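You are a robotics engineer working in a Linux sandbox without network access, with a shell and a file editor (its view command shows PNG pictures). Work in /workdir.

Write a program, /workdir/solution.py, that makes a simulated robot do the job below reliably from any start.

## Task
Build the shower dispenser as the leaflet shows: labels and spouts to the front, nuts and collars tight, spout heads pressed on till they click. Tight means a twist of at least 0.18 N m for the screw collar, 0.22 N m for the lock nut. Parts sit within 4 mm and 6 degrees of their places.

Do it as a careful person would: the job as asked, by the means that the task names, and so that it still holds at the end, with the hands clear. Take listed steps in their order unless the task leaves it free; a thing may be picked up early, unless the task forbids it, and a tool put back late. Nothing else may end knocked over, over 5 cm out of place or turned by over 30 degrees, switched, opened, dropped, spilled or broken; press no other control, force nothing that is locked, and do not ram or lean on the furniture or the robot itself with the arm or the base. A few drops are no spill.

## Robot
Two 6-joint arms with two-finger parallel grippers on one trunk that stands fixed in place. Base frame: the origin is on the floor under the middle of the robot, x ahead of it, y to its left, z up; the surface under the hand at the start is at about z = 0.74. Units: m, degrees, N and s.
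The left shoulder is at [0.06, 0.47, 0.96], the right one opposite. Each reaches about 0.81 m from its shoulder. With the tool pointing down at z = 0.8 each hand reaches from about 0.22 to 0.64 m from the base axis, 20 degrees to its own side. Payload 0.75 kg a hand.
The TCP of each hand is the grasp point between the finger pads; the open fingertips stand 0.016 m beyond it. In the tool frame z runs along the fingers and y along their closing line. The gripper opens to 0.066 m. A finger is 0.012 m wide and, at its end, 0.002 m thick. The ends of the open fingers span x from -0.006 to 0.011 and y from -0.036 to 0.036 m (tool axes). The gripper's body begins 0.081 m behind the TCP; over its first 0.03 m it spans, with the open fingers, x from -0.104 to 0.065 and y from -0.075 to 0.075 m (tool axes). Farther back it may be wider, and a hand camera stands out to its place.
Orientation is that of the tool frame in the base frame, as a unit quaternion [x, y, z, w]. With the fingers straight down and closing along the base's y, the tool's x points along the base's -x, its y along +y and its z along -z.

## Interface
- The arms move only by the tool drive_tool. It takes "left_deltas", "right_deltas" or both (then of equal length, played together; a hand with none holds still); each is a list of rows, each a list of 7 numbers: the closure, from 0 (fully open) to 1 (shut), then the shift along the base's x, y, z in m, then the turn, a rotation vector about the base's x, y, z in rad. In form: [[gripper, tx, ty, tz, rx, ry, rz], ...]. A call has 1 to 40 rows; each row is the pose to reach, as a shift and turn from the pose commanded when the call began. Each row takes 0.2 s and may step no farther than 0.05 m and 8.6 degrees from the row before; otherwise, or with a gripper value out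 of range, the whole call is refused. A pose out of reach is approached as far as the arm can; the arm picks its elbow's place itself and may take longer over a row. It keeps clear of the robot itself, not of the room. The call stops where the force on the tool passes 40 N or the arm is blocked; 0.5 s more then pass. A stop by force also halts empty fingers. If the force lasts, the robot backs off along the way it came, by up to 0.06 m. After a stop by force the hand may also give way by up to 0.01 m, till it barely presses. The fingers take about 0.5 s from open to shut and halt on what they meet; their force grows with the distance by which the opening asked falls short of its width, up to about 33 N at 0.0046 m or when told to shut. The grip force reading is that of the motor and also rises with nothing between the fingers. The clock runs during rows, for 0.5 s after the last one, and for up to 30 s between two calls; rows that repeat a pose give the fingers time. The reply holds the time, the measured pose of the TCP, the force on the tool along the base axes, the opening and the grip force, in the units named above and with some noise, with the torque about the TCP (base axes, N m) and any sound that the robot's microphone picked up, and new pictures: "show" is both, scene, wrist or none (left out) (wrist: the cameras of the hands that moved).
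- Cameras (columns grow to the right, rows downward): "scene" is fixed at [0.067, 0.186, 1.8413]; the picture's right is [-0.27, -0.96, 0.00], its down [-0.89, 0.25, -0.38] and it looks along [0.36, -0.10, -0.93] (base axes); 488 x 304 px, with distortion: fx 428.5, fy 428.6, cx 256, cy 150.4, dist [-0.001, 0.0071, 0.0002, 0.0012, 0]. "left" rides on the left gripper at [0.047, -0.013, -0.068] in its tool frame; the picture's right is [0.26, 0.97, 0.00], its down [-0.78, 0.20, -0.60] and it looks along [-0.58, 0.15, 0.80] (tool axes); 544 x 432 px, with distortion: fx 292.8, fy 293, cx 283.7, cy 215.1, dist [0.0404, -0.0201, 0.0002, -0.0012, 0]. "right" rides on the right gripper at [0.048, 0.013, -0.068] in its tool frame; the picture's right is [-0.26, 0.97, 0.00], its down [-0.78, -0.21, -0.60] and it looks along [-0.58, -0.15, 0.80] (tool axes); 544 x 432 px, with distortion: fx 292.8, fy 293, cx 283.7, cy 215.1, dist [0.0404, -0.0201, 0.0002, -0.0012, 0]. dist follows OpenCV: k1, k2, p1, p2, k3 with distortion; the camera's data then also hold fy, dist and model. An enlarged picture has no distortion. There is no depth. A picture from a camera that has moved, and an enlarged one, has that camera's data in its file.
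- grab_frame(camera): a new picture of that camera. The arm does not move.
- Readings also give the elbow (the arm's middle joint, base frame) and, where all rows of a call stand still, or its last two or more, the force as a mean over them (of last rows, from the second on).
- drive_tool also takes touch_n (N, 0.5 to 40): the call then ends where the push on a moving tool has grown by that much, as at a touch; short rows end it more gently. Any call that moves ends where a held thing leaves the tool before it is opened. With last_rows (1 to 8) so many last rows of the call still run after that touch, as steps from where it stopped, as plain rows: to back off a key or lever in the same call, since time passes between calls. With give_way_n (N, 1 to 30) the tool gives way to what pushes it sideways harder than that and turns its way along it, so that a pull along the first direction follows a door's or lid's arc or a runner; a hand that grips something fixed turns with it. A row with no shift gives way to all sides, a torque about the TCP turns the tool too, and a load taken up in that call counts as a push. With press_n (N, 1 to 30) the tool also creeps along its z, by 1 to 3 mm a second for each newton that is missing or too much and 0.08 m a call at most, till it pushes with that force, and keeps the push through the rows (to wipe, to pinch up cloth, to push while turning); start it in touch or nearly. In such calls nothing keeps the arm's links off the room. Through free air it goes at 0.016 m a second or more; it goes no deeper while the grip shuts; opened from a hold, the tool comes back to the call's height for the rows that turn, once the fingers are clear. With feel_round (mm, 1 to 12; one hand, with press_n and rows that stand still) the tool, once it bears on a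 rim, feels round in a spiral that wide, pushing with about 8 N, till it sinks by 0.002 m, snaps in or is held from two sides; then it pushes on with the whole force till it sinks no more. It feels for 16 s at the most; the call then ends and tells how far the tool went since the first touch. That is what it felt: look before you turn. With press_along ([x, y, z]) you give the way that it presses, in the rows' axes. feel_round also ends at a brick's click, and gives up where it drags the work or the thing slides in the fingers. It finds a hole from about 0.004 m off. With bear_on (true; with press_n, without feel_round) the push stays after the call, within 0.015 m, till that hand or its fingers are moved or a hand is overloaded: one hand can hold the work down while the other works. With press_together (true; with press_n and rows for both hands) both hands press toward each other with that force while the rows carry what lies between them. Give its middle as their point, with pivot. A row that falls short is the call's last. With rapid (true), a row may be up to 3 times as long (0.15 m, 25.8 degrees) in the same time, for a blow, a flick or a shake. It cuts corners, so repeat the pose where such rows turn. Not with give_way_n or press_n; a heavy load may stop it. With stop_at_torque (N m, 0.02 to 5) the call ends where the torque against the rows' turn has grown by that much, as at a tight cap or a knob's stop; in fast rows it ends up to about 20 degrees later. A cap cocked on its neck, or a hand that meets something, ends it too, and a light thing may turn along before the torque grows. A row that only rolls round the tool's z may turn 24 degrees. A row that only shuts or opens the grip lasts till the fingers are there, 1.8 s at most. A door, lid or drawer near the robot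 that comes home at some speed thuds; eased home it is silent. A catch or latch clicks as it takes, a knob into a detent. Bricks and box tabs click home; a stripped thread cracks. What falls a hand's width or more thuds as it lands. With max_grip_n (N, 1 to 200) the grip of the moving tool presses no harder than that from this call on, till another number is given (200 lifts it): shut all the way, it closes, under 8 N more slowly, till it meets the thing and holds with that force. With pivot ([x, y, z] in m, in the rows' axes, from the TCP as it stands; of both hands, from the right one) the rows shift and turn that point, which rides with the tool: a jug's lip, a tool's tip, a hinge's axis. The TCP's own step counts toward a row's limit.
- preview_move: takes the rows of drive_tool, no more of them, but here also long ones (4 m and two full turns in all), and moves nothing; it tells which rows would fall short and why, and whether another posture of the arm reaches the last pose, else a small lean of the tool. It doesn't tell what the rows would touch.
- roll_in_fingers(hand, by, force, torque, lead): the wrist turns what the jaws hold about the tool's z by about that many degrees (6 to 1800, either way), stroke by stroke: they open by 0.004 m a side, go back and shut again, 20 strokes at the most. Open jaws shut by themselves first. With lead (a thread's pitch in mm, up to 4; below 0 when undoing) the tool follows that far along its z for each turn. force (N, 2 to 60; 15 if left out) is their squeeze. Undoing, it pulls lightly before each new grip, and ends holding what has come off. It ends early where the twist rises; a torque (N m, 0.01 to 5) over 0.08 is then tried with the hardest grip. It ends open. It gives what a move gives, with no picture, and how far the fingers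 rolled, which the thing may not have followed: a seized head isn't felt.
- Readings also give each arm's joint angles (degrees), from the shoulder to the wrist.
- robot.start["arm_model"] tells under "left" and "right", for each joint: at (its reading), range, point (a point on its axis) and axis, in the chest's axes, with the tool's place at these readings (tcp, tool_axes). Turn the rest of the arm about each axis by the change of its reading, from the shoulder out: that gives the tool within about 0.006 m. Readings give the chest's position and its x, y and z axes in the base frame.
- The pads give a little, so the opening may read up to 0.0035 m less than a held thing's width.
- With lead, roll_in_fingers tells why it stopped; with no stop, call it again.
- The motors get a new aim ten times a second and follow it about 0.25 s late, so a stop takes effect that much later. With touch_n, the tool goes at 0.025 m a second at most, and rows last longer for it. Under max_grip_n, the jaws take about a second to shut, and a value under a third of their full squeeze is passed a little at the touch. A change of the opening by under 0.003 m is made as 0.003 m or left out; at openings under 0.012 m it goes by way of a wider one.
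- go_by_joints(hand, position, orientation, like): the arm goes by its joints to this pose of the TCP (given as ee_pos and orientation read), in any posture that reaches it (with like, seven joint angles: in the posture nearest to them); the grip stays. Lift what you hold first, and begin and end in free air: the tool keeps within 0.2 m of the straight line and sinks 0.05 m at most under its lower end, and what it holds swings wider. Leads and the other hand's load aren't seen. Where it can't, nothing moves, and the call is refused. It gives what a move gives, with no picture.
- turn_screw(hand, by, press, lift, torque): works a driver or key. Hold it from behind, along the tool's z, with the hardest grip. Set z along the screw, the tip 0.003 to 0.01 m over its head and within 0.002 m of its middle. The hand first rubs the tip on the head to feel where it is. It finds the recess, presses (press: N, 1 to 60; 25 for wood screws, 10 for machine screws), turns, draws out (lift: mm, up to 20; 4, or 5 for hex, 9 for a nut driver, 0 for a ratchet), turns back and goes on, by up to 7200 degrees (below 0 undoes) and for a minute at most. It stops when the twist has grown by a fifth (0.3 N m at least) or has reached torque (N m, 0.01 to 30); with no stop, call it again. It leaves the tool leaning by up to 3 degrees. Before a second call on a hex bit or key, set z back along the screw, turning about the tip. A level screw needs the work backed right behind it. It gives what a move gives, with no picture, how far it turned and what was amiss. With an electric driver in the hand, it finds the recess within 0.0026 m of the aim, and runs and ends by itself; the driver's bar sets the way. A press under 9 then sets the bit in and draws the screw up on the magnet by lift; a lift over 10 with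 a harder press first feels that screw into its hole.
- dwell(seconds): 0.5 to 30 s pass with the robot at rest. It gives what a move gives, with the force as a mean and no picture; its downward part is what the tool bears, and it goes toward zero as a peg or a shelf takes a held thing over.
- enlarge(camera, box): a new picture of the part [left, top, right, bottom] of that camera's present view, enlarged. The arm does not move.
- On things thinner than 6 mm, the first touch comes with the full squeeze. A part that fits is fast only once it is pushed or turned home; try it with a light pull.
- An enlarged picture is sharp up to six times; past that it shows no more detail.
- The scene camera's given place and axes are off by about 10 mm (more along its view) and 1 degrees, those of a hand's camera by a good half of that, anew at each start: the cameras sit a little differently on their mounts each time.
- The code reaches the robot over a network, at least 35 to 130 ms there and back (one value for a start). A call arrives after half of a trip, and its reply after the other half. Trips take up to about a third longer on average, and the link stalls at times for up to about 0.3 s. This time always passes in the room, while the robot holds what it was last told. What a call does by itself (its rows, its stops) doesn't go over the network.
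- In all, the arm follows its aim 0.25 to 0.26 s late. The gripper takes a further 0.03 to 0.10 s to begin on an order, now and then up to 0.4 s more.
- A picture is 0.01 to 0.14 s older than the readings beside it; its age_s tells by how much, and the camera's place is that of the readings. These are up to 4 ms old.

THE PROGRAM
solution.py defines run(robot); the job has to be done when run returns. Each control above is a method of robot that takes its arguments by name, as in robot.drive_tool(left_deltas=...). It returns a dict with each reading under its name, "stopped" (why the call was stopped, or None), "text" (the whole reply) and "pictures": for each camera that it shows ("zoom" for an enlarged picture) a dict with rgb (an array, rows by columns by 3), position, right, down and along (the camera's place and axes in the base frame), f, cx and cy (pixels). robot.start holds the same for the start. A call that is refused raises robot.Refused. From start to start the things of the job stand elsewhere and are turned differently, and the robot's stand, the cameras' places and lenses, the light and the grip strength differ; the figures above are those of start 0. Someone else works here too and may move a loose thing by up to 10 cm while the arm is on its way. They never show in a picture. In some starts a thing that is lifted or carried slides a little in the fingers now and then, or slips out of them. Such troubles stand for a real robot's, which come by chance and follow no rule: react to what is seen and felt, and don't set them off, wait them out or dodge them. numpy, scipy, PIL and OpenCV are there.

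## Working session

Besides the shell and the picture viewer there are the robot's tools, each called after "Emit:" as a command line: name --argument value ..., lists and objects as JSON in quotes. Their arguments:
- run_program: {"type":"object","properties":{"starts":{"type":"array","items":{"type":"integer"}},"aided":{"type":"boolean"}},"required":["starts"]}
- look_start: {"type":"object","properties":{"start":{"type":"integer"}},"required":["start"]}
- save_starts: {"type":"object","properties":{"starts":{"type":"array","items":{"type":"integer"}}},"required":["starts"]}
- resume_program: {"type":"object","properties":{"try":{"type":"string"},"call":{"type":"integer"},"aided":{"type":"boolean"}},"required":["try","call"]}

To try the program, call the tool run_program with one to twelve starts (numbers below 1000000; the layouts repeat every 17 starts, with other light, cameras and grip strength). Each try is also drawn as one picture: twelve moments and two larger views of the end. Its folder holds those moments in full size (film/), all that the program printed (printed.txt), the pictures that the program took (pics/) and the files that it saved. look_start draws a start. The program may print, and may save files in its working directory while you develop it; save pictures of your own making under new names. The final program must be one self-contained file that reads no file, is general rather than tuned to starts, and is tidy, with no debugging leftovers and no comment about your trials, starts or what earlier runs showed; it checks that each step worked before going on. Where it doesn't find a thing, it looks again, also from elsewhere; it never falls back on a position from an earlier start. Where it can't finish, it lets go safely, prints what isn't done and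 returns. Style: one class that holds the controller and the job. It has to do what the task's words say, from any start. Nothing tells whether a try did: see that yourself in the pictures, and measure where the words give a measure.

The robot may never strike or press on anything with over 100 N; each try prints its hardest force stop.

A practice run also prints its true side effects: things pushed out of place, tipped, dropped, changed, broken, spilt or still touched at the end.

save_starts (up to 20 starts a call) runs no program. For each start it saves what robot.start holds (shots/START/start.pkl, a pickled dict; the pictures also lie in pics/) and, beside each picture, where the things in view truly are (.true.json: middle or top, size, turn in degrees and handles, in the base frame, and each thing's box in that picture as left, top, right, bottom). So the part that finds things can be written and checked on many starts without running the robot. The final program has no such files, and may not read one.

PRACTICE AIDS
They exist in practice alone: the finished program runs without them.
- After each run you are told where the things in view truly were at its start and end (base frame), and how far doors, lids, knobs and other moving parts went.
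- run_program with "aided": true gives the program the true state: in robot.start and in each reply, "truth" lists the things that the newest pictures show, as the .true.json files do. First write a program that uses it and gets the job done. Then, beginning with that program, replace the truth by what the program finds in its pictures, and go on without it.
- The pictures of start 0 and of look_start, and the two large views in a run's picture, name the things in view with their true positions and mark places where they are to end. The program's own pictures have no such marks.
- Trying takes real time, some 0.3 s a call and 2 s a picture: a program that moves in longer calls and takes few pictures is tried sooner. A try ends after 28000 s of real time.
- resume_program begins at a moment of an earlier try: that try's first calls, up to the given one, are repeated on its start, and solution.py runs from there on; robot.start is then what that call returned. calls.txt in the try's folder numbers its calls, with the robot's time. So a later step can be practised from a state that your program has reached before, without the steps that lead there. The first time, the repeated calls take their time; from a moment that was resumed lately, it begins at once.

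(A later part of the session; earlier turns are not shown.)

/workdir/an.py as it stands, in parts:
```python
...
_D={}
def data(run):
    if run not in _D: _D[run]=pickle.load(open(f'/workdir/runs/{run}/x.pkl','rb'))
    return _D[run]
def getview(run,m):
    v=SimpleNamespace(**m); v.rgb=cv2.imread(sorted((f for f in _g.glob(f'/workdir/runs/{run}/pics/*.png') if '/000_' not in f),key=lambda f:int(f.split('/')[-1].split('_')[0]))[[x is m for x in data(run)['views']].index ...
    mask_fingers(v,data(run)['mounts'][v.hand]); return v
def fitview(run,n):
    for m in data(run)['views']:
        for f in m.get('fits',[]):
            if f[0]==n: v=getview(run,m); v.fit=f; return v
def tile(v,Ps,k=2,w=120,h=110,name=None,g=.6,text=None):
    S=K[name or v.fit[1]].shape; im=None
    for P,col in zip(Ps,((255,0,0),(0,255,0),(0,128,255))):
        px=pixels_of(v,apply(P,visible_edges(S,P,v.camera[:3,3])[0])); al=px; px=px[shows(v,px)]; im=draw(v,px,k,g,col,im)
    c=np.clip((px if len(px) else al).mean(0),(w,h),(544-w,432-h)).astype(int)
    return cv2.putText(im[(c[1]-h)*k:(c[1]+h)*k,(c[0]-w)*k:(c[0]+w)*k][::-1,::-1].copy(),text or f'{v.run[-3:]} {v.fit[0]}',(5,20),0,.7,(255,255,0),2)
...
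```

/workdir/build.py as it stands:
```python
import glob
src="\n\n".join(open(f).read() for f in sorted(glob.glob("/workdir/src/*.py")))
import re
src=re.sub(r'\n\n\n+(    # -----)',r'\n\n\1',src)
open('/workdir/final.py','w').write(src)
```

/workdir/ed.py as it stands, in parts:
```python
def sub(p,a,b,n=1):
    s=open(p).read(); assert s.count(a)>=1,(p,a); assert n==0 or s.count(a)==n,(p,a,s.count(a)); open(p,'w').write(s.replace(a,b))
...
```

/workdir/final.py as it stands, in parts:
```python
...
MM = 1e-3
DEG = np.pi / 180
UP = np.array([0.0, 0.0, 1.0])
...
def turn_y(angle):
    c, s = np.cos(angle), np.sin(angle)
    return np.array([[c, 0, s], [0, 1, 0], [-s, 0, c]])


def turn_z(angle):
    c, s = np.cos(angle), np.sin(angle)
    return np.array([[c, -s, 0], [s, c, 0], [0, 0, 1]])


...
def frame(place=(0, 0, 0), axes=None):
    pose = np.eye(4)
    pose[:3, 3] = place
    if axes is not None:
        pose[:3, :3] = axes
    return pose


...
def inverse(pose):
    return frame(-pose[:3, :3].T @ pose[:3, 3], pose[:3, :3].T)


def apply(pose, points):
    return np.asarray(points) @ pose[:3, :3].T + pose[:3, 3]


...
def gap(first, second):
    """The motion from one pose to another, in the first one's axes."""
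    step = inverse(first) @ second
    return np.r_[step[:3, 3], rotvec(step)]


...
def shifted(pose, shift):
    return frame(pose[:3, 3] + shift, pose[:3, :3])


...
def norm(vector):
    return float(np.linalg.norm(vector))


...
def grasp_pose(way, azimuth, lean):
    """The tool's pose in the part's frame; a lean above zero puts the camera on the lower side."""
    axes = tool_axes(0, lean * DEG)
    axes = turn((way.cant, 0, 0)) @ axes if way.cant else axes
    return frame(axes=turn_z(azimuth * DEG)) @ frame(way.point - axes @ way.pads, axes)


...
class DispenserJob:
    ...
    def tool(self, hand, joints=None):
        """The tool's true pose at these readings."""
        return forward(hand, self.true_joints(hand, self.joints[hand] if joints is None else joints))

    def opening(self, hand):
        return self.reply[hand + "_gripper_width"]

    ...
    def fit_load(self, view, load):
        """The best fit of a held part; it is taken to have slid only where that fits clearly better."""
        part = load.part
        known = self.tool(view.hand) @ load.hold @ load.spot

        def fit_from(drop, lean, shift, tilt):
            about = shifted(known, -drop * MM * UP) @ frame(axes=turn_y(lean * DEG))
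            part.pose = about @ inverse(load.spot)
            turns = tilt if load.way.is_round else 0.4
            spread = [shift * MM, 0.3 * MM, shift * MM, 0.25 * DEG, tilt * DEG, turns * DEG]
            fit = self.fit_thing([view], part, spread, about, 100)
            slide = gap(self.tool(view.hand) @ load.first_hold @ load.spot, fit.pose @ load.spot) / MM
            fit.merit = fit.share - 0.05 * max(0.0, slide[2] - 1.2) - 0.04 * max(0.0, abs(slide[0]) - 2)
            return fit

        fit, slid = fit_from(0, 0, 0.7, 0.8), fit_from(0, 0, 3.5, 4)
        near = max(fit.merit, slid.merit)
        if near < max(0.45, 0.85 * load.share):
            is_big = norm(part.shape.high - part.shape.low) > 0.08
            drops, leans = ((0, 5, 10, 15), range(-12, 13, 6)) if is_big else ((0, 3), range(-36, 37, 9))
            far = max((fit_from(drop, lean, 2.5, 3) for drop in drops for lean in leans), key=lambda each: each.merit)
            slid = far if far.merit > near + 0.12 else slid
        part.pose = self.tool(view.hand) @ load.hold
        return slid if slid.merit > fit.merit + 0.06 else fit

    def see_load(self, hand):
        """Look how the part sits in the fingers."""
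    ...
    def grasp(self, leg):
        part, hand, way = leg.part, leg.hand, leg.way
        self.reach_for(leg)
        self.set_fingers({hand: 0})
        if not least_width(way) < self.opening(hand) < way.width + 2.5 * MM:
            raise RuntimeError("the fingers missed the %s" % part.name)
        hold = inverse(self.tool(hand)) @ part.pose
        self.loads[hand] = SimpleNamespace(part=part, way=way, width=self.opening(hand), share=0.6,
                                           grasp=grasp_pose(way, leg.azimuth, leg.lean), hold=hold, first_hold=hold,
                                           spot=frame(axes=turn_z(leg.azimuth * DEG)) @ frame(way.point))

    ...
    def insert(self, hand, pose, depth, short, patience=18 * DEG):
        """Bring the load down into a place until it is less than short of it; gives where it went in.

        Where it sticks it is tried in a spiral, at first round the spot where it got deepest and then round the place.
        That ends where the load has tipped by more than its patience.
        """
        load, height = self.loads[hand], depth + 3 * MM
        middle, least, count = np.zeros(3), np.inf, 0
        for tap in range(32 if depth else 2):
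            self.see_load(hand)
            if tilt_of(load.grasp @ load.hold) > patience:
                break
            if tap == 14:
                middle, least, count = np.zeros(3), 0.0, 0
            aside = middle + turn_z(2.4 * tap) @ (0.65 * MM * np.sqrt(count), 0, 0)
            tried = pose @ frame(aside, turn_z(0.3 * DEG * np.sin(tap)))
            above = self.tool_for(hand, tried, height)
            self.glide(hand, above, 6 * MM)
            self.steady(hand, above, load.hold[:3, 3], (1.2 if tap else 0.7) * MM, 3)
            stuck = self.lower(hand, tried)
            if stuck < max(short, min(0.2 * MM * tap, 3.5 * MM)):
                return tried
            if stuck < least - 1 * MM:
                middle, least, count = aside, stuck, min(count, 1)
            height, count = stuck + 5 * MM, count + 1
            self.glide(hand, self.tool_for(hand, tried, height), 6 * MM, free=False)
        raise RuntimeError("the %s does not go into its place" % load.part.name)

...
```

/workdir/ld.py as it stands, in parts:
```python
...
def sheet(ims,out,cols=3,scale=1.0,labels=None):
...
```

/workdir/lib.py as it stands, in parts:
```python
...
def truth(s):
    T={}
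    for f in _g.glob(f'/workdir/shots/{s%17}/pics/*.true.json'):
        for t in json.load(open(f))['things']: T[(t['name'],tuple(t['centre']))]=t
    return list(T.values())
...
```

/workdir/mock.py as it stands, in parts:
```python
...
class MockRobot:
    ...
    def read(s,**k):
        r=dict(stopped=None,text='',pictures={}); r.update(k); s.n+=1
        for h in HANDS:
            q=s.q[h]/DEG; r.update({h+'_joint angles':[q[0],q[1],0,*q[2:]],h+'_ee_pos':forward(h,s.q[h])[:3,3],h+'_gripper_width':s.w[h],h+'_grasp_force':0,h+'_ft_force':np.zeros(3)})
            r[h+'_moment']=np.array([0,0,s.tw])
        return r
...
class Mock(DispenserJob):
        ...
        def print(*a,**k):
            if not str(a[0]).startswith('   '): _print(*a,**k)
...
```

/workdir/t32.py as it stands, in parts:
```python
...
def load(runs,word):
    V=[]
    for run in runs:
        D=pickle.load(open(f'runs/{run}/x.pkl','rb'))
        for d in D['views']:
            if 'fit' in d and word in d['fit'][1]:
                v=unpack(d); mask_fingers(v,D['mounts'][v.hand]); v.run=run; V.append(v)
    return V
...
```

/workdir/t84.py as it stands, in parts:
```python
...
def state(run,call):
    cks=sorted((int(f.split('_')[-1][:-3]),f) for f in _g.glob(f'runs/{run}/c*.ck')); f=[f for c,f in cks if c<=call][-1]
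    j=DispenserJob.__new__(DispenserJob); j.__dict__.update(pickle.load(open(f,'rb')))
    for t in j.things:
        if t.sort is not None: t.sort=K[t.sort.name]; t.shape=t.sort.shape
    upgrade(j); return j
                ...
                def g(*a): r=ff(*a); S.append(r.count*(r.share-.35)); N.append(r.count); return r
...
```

View /workdir/v/a.png

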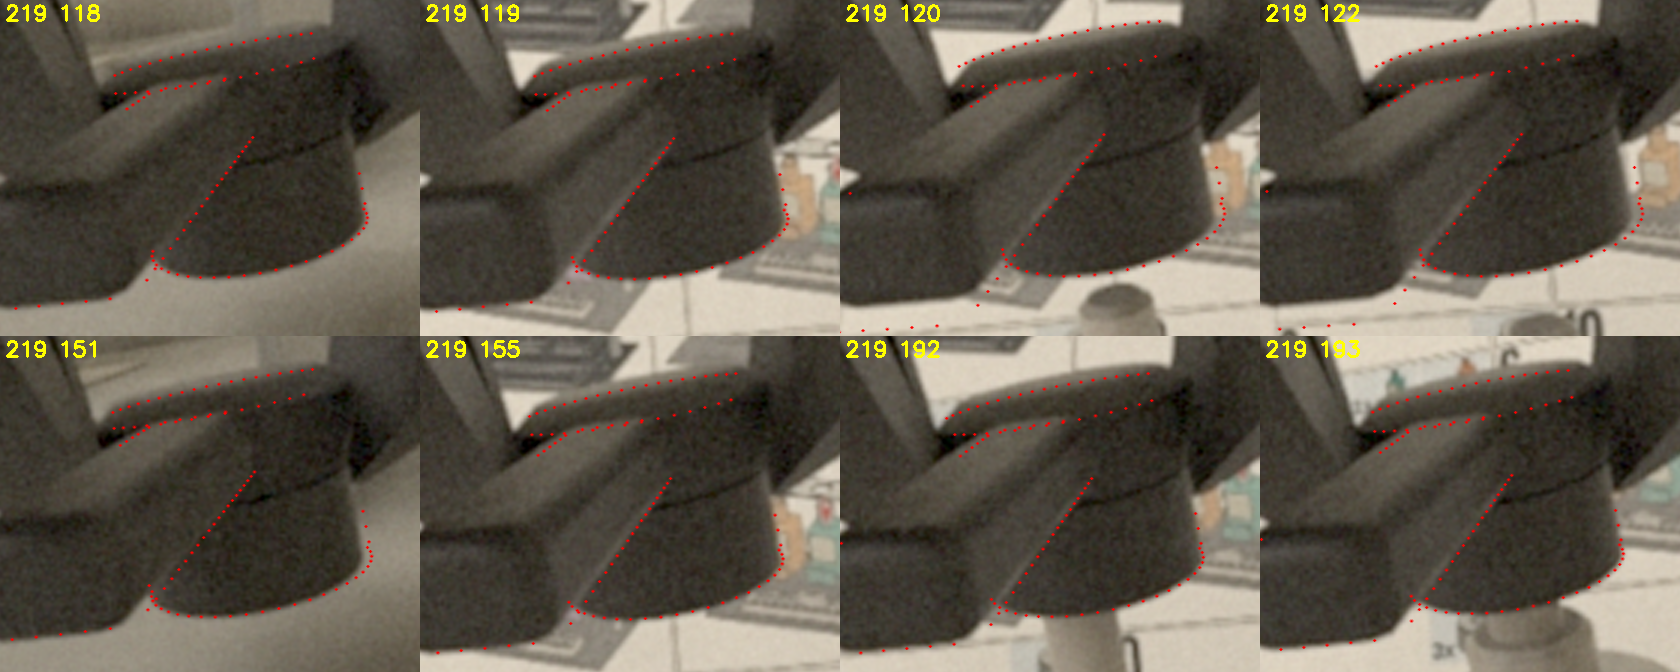

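```bash
cd /workdir; grep -l "fit_load" t*.py | tail -5; cat an.py | head -40; grep -n "def look" -A32 src/h_ctrl.py; grep -n "def tool(" -A8 src/h_ctrl.py; grep -n "see_load" src/*.py
```

```text
t58.py
exec(open('/workdir/devjob.py').read())
K={k.name:k for k in list(KIND.values())+SIGNS+FLASKS+[LEAFLET]}
_D={}
def data(run):
    if run not in _D: _D[run]=pickle.load(open(f'/workdir/runs/{run}/x.pkl','rb'))
    return _D[run]
def getview(run,m):
    v=SimpleNamespace(**m); v.rgb=cv2.imread(sorted((f for f in _g.glob(f'/workdir/runs/{run}/pics/*.png') if '/000_' not in f),key=lambda f:int(f.split('/')[-1].split('_')[0]))[[x is m for x in data(run)['views']].index(True)-len(data(run)['views'])])[...,::-1].copy(); v.free=np.ones(v.rgb.shape[:2],np.uint8); v.blurred={}; v.beside={}; v.wanted=None; v.run=run; v.meta={}
    mask_fingers(v,data(run)['mounts'][v.hand]); return v
def fitview(run,n):
    for m in data(run)['views']:
        for f in m.get('fits',[]):
            if f[0]==n: v=getview(run,m); v.fit=f; return v
def tile(v,Ps,k=2,w=120,h=110,name=None,g=.6,text=None):
    S=K[name or v.fit[1]].shape; im=None
    for P,col in zip(Ps,((255,0,0),(0,255,0),(0,128,255))):
        px=pixels_of(v,apply(P,visible_edges(S,P,v.camera[:3,3])[0])); al=px; px=px[shows(v,px)]; im=draw(v,px,k,g,col,im)
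    c=np.clip((px if len(px) else al).mean(0),(w,h),(544-w,432-h)).astype(int)
    return cv2.putText(im[(c[1]-h)*k:(c[1]+h)*k,(c[0]-w)*k:(c[0]+w)*k][::-1,::-1].copy(),text or f'{v.run[-3:]} {v.fit[0]}',(5,20),0,.7,(255,255,0),2)
if __name__=='__main__':
    L=[]; a=sys.argv[2:]+[None]*4
    for run,ids in eval(sys.argv[1]):
        run=_g.glob('/workdir/runs/'+run.replace('_','_start'))[0].split('/')[-1]
        for n in ids:
            v=fitview(run,n); L.append(tile(v,[v.fit[3]],int(a[2] or 2),int(a[3] or 120),int(int(a[3] or 120)*.8)))
    sheet(L,'v/a.png',int(a[0] or 4),float(a[1] or .8))
115:    def look(self, hand, box=None):
116-        """A picture from this hand's camera, or an enlarged part of it."""
117-        if box is None:
118-            picture = self.note(self.robot.grab_frame(camera=hand))["pictures"][hand]
119-        else:
120-            picture = self.robot.enlarge(camera=hand, box=[int(side) for side in box])["pictures"]["zoom"]
121-        return self.locate_view(make_view(picture, hand, self.joints[hand], self.opening(hand)))
122-
123-    def locate_view(self, view):
124-        view.camera = self.tool(view.hand, view.joints) @ self.mount(view.hand)
125-        view.white = self.whites.get(view.hand)
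126-        mask_fingers(view, self.mounts[view.hand])
127-        return view
128-
129-    def viewpoint(self, hand, point, axes, distance, slope=(-0.02, -0.42)):
130-        """The pose with these axes from which the camera shows a point at this distance and slope."""
131-        spot = apply(self.mount(hand), unit(np.r_[slope, 1.0]) * distance)
132-        return frame(point - axes @ spot, axes)
133-
134:    def lookouts(self, spot, hands, side, count):
135-        """Some hands with readings from which they see a spot; those that see it most nearly from a side come first."""
136-        goals = []
137-        for _ in range(4000):
138-            hand = hands[self.random.integers(len(hands))]
139-            heading = np.arctan2(*(spot - shoulder_of(hand))[1::-1])
140-            yaw, lean, toward = self.random.uniform((-110, 0, -50), (110, 50, 50)) * DEG
141-            axes = tool_axes(heading + yaw, lean, heading + toward)
142-            pose = self.viewpoint(hand, spot, axes, self.random.uniform(0.2, 0.42))
143-            goal, eye = self.joints_for(hand, pose), (pose @ self.mount(hand))[:3, 3]
144-            if goal is None or goal[2] < 28 * DEG or pose[2, 3] > 1.12 or self.room(hand, goal) < 0.02:
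145-                continue
146-            if not hidden_among(self.things, (spot + 0.04 * unit(eye - spot))[None], eye)[0]:
147-                goals.append((unit(eye - spot) @ side, hand, goal))
148-            if len(goals) == count:
149-                break
150-        return [goal[1:] for goal in sorted(goals, key=lambda goal: -goal[0])]
151-
152-    def peer(self, spot, hands=HANDS, side=UP, choice=60):
153-        """A picture of a spot from the best of a choice of free places."""
154-        for hand, goal in itertools.chain.from_iterable(self.lookouts(spot, hands, side, choice)[:2] for _ in range(3)):
155-            try:
156-                self.park(other_hand(hand))
157-                self.travel(hand, goal)
158-                return self.look(hand)
159-            except RuntimeError as trouble:
160-                print("Looking from elsewhere: %s." % trouble)
161-        raise RuntimeError("there is no place to look from")
162-
163-    # ------------------------------------------------------------ calibration
164-
165-    def sight_base(self, view, spread, guess=None):
166-        """Fit the base in a picture; a good fit is kept for the calibration."""
46:    def tool(self, hand, joints=None):
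47-        """The tool's true pose at these readings."""
48-        return forward(hand, self.true_joints(hand, self.joints[hand] if joints is None else joints))
49-
50-    def opening(self, hand):
51-        return self.reply[hand + "_gripper_width"]
52-
53-    def mount(self, hand):
54-        return self.mounts[hand] @ nudge(self.errors[hand][12:])
src/j_work.py:77:    def see_load(self, hand):
src/j_work.py:133:        self.see_load(leg.hand)
src/j_work.py:160:            self.see_load(hand)
src/j_work.py:202:            self.see_load(hand)
src/j_work.py:215:            self.see_load(hand)
```

```bash
cd /workdir; cp final.py final_049.py; python - <<'E'
from ed import *
p='src/j_work.py'
sub(p,'''        known = self.tool(view.hand) @ load.hold @ load.spot

        def fit_from(drop, lean, shift, tilt):
            about = shifted(known, -drop * MM * UP) @ frame(axes=turn_y(lean * DEG))
''','''
        def fit_from(drop, lean, shift, tilt, hold=load.hold):
            known = self.tool(view.hand) @ hold @ load.spot
            about = shifted(known, -drop * MM * UP) @ frame(axes=turn_y(lean * DEG))
''')
sub(p,'''        part.pose = self.tool(view.hand) @ load.hold
        return slid if slid.merit > fit.merit + 0.06 else fit
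''','''        fit = slid if slid.merit > fit.merit + 0.06 else fit
        unmoved = fit_from(0, 0, 0.7, 0.8, load.lifted_hold)
        part.pose = self.tool(view.hand) @ load.hold
        return fit if fit.merit > unmoved.merit + 0.06 else unmoved
''')
sub(p,'''        self.loads[hand] = SimpleNamespace(part=part, way=way, width=self.opening(hand), share=0.6,
                                           grasp=grasp_pose(way, leg.azimuth, leg.lean), hold=hold, first_hold=hold,
''','''        self.loads[hand] = SimpleNamespace(part=part, way=way, width=self.opening(hand), share=0.6, hold=hold,
                                           first_hold=hold, lifted_hold=hold,
                                           grasp=grasp_pose(way, leg.azimuth, leg.lean),
''')
sub(p,'''        self.see_load(leg.hand)

    def tool_for''','''        self.see_load(leg.hand)
        self.loads[leg.hand].lifted_hold = self.loads[leg.hand].hold

    def tool_for''')
sub(p,'''            aside = middle + turn_z(2.4 * tap) @ (0.65 * MM * np.sqrt(count), 0, 0)
''','''            aside = middle + turn_z(2.4 * tap) @ ((0.65 if tap < 14 else 0.85) * MM * np.sqrt(count), 0, 0)
''')
E
python build.py
cat > t97.py <<'E'
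exec(open('/workdir/t84.py').read().split("\nif __name__=='__main__':\n  n=0")[0])
from multiprocessing import Pool
def one(run):
    out=[]; log=open(f'runs/{run}/log.txt').read(); D=data(run)
    F={f[0]:(m,f) for m in D['views'] for f in m.get('fits',[])}
    for blk in log.split('== MARK')[1:]:
        c=re.search(r'CARRY ([a-z ]+) ([lr]) g(\d+) lean(-?\d+) az([\d.]+)>',blk); call=int(blk.split()[1])
        if not c: continue
        H=[(int(m[1]),m[2]) for m in re.finditer(r'fit#(\d+) [a-z ]+ held share(.*)\n',blk)]
        if len(H)<4 or 'Starting over' in blk and 0: continue
        name=c[1]; j=state(run,call); j.unknown=[]; m,f=F[H[0][0]]; hand=m['hand']
        p=min([t for t in j.things if t.name==name],key=lambda t:norm((t.pose-f[2])[:3,3]))
        way=[w for w in p.sort.grips if round(w.width*1e3)==int(c[3])]; spot=inverse(f[2])@f[4]
        way=min(way,key=lambda w:norm(turn_z(float(c[5])*DEG)@w.point-spot[:3,3]))
        j.joints[hand]=m['joints']; h0=inverse(j.tool(hand))@f[2]
        L=SimpleNamespace(part=p,way=way,width=way.width,share=.6,hold=h0,first_hold=h0,lifted_hold=h0,grasp=grasp_pose(way,float(c[5]),int(c[4])),spot=spot); j.loads[hand]=L
        j.holds=lambda h:True; rows=[]
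        for k,(n,txt) in enumerate(H[:12]):
            m,f=F[n]; j.joints[hand]=m['joints']; v=getview(run,m); j.look=lambda h:v; j.see_load(hand)
            if k==0: L.lifted_hold=L.hold
            d=gap(f[3],p.pose); t=re.search(r'true-est \[([^\]]*)\]',txt); t=np.array(t[1].split(),float) if t else None
            cen=(p.shape.low+p.shape.high)/2; sh=(apply(p.pose,cen)-apply(f[3],cen))*1e3
            rows.append((n,round(L.share,2),sh.round(1),(d[3:]/DEG).round(1),t))
        big=max(norm(r[2]) for r in rows)
        out.append((run,name,len(H),big,rows))
    _D.clear(); return out
if __name__=='__main__':
    runs=[d.split('/')[-1] for pat in sys.argv[1:] for d in sorted(_g.glob('runs/'+pat))]
    with Pool(2) as P: R=[x for o in P.map(one,runs) for x in o]
    print(len(R),'sequences')
    for run,name,n,big,rows in R:
        if big>.8:
            print(run,name,n)
            for r in rows: print('   ',r[0],r[1],'new-old',r[2],r[3],'true-old',r[4])
E
time python t97.py '048*'
```

```text
26 sequences
048_start219 spout head 34
    118 0.59 new-old [ 0.  0. -0.] [ 0. -0. -0.] true-old [-115.6  102.8  -13.8]
    119 0.58 new-old [-0.1  0.   0. ] [0.  0.  0.1] true-old [-175.  -267.  -181.3]
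    120 0.64 new-old [ 0. -0.  0.] [0. 0. 0.] true-old [-172.1 -266.  -175.8]
    121 0.5 new-old [ 2.2  0.7 -0.7] [-0.6  1.7  2. ] true-old [-174.5 -266.2 -176.7]
    122 0.52 new-old [ 2.4  0.8 -0.8] [-0.6  1.7  2. ] true-old [-175.  -266.2 -178.6]
    123 0.64 new-old [ 0.1  0.  -0. ] [-0.   0.   0.1] true-old [-176.  -268.1 -178.2]
    124 0.5 new-old [ 2.8  0.9 -0.3] [-0.1  0.5  2.1] true-old [-173.  -267.5 -174.2]
    125 0.64 new-old [ 0.4  0.2 -0.1] [ 0.1 -0.1  0. ] true-old [-176.5 -266.4 -176.3]
    126 0.61 new-old [ 0.3  0.2 -0.1] [ 0.1 -0.1  0. ] true-old [-174.3 -268.2 -175.9]
    127 0.63 new-old [ 0.2  0.1 -0.1] [ 0.1 -0.1  0.1] true-old [-173.  -265.4 -178.7]
    128 0.62 new-old [ 0.2  0.1 -0.1] [ 0.1 -0.1  0.1] true-old [-176.9 -266.1 -176.5]
    129 0.65 new-old [ 0.1  0.1 -0. ] [ 0.  -0.1  0. ] true-old [-174.  -267.7 -177.4]
048_start219 spout head 34
    154 0.61 new-old [-0. -0.  0.] [-0.  0.  0.] true-old [-118.8   98.3  -13.3]
    155 0.58 new-old [-0.1  0.   0. ] [0.1 0.  0.1] true-old [-173.8 -265.7 -181.6]
    156 0.49 new-old [-0.   0.1  0. ] [0.1 0.  0.1] true-old [-175.4 -267.6 -175.9]
    157 0.5 new-old [ 0.1  0.1 -0.1] [ 0.1 -0.   0.1] true-old [-175.5 -267.3 -175.7]
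    158 0.44 new-old [0.4 0.2 0.1] [ 0.4 -0.7 -0. ] true-old [-175.6 -265.8 -175.9]
    159 0.62 new-old [ 0.4  0.2 -0.2] [ 0.1 -0.1  0. ] true-old [-176.3 -268.1 -184.3]
    160 0.48 new-old [ 0.4  0.2 -0.1] [ 0.1 -0.2 -0.1] true-old [-174.8 -266.7 -175.8]
    161 0.44 new-old [1.7 0.2 0. ] [-0.4  1.3  2.1] true-old [-175.  -266.6 -176.2]
    162 0.48 new-old [ 1.7  0.4 -0.5] [-0.7  1.8  2. ] true-old [-175.4 -268.2 -176.1]
    163 0.54 new-old [ 1.9  0.5 -0.6] [-0.6  1.7  1.9] true-old [-175.2 -265.7 -177.8]
    164 0.65 new-old [-0. -0.  0.] [0.  0.  0.1] true-old [-176.4 -267.6 -176.5]
    165 0.48 new-old [ 2.4  0.7 -0.3] [-0.1  0.3  1.7] true-old [-171.9 -267.2 -175.4]
real	0m10.139s
user	0m17.937s
sys	0m0.475s
```

```bash
cd /workdir; python - <<'E'
exec(open('/workdir/an.py').read().split("\nif __name__")[0])
print([t for t in truth(3) if 'head' in t['name']][0])
L=[]
for n in (119,193,194,117):
    v=fitview('048_start219',n); L.append(tile(v,[],4,55,44) if 0 else tile(v,[v.fit[3]],4,55,44,g=.45))
sheet(L,'v/a.png',4,.9)
E
grep -n "def visible_edges" -A28 src/b_shape.py; grep -n "def rod" -A5 src/b_shape.py;  grep -n "def sample_shape" -A32 src/b_shape.py
```

```text
{'name': 'spout head', 'centre': [0.423, -0.308, 0.751], 'size': [0.027, 0.06, 0.021], 'yaw': -94.0, 'tilt': 0, 'foot_top_z': [0.74, 0.761]}
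108:def visible_edges(shape, pose, eye, others=()):
109-    """The edges of a shape at this pose that neither it nor the other (shape, pose) pairs hide."""
110-    own_eye = apply(inverse(pose), eye)
111-    points, ways = shape_edges(shape, own_eye)
112-    keep = ((points - shape.points) * shape.outwards >= 0).all(1) & ~hidden_by(shape, points, own_eye)
113-    for other, other_pose in others:
114-        back = inverse(other_pose)
115-        keep &= ~hidden_by(other, apply(back @ pose, points), apply(back, eye), grow=1.0 * MM)
116-    return points[keep], ways[keep]
27:def rod(radius, z0, z1, x=0.0, y=0.0):
28-    return [("rod", x, y, radius, z0, z1)]
29-
30-
31-def drum(radius, z0, z1, x=0.0, y=0.0):
32-    return ring(radius, z0, x, y) + ring(radius, z1, x, y) + flank(radius, z0, z1, x, y) + rod(radius, z0, z1, x, y)
53:def sample_shape(pieces, spacing):
54-    """Points along the shape's edges with their directions, and its solids, in metres."""
55-    edges = [np.zeros((0, 10))]
56-    for form, *sizes in pieces:
57-        if form == "line":
58-            start, end, radius, outward = sizes
59-            run = np.subtract(end, start)
60-            edges += [np.r_[start + step * run, unit(run), side, outward][None]
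61-                      for side in {radius, -radius} for step in steps_along(norm(run), spacing)]
62-        elif form == "ring":
63-            x, y, radius, z = sizes
64-            angle = 2 * np.pi * steps_along(max(2 * np.pi * radius, 8 * spacing), spacing)
65-            c, s = np.cos(angle), np.sin(angle)
66-            edges.append(np.c_[x + radius * c, y + radius * s, z + 0 * c, -s, c, np.zeros((len(c), 5))])
67-    points, ways, radii, outwards = np.split(np.concatenate(edges), (3, 6, 7), 1)
68-    boxes, rods = ([piece[1:] for piece in pieces if piece[0] == form] for form in ("box", "rod"))
69-    hulls = [list(itertools.product(*zip(sizes[:3], sizes[3:]))) for sizes in boxes]
70-    hulls += [[(x + radius * np.cos(angle), y + radius * np.sin(angle), z) for angle in np.arange(12) * 30 * DEG
71-               for z in (z0, z1)] for x, y, radius, z0, z1 in rods]
72-    corners = np.concatenate([points] + hulls) * MM
73-    return SimpleNamespace(points=points * MM, ways=ways * spacing * MM, radii=radii[:, 0] * MM, outwards=outwards,
74-                           boxes=np.reshape(boxes, (-1, 2, 3)) * MM, rods=np.reshape(rods, (-1, 5)) * MM,
75-                           hulls=[np.array(hull) * MM for hull in hulls], low=corners.min(0), high=corners.max(0))
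76-
77-
78-def shape_edges(shape, eye):
79-    """All edge points and directions for an eye at this place in the shape's frame."""
80-    radii, aside = shape.radii[:, None], np.cross(unit(shape.ways), eye - shape.points)
81-    cosine = abs(radii) / np.maximum(np.linalg.norm(aside, axis=1, keepdims=True), abs(radii) + 1e-9)
82-    toward = np.cross(unit(aside), unit(shape.ways))
83-    return shape.points + abs(radii) * cosine * toward + radii * np.sqrt(1 - cosine ** 2) * unit(aside), shape.ways
84-
85-
```

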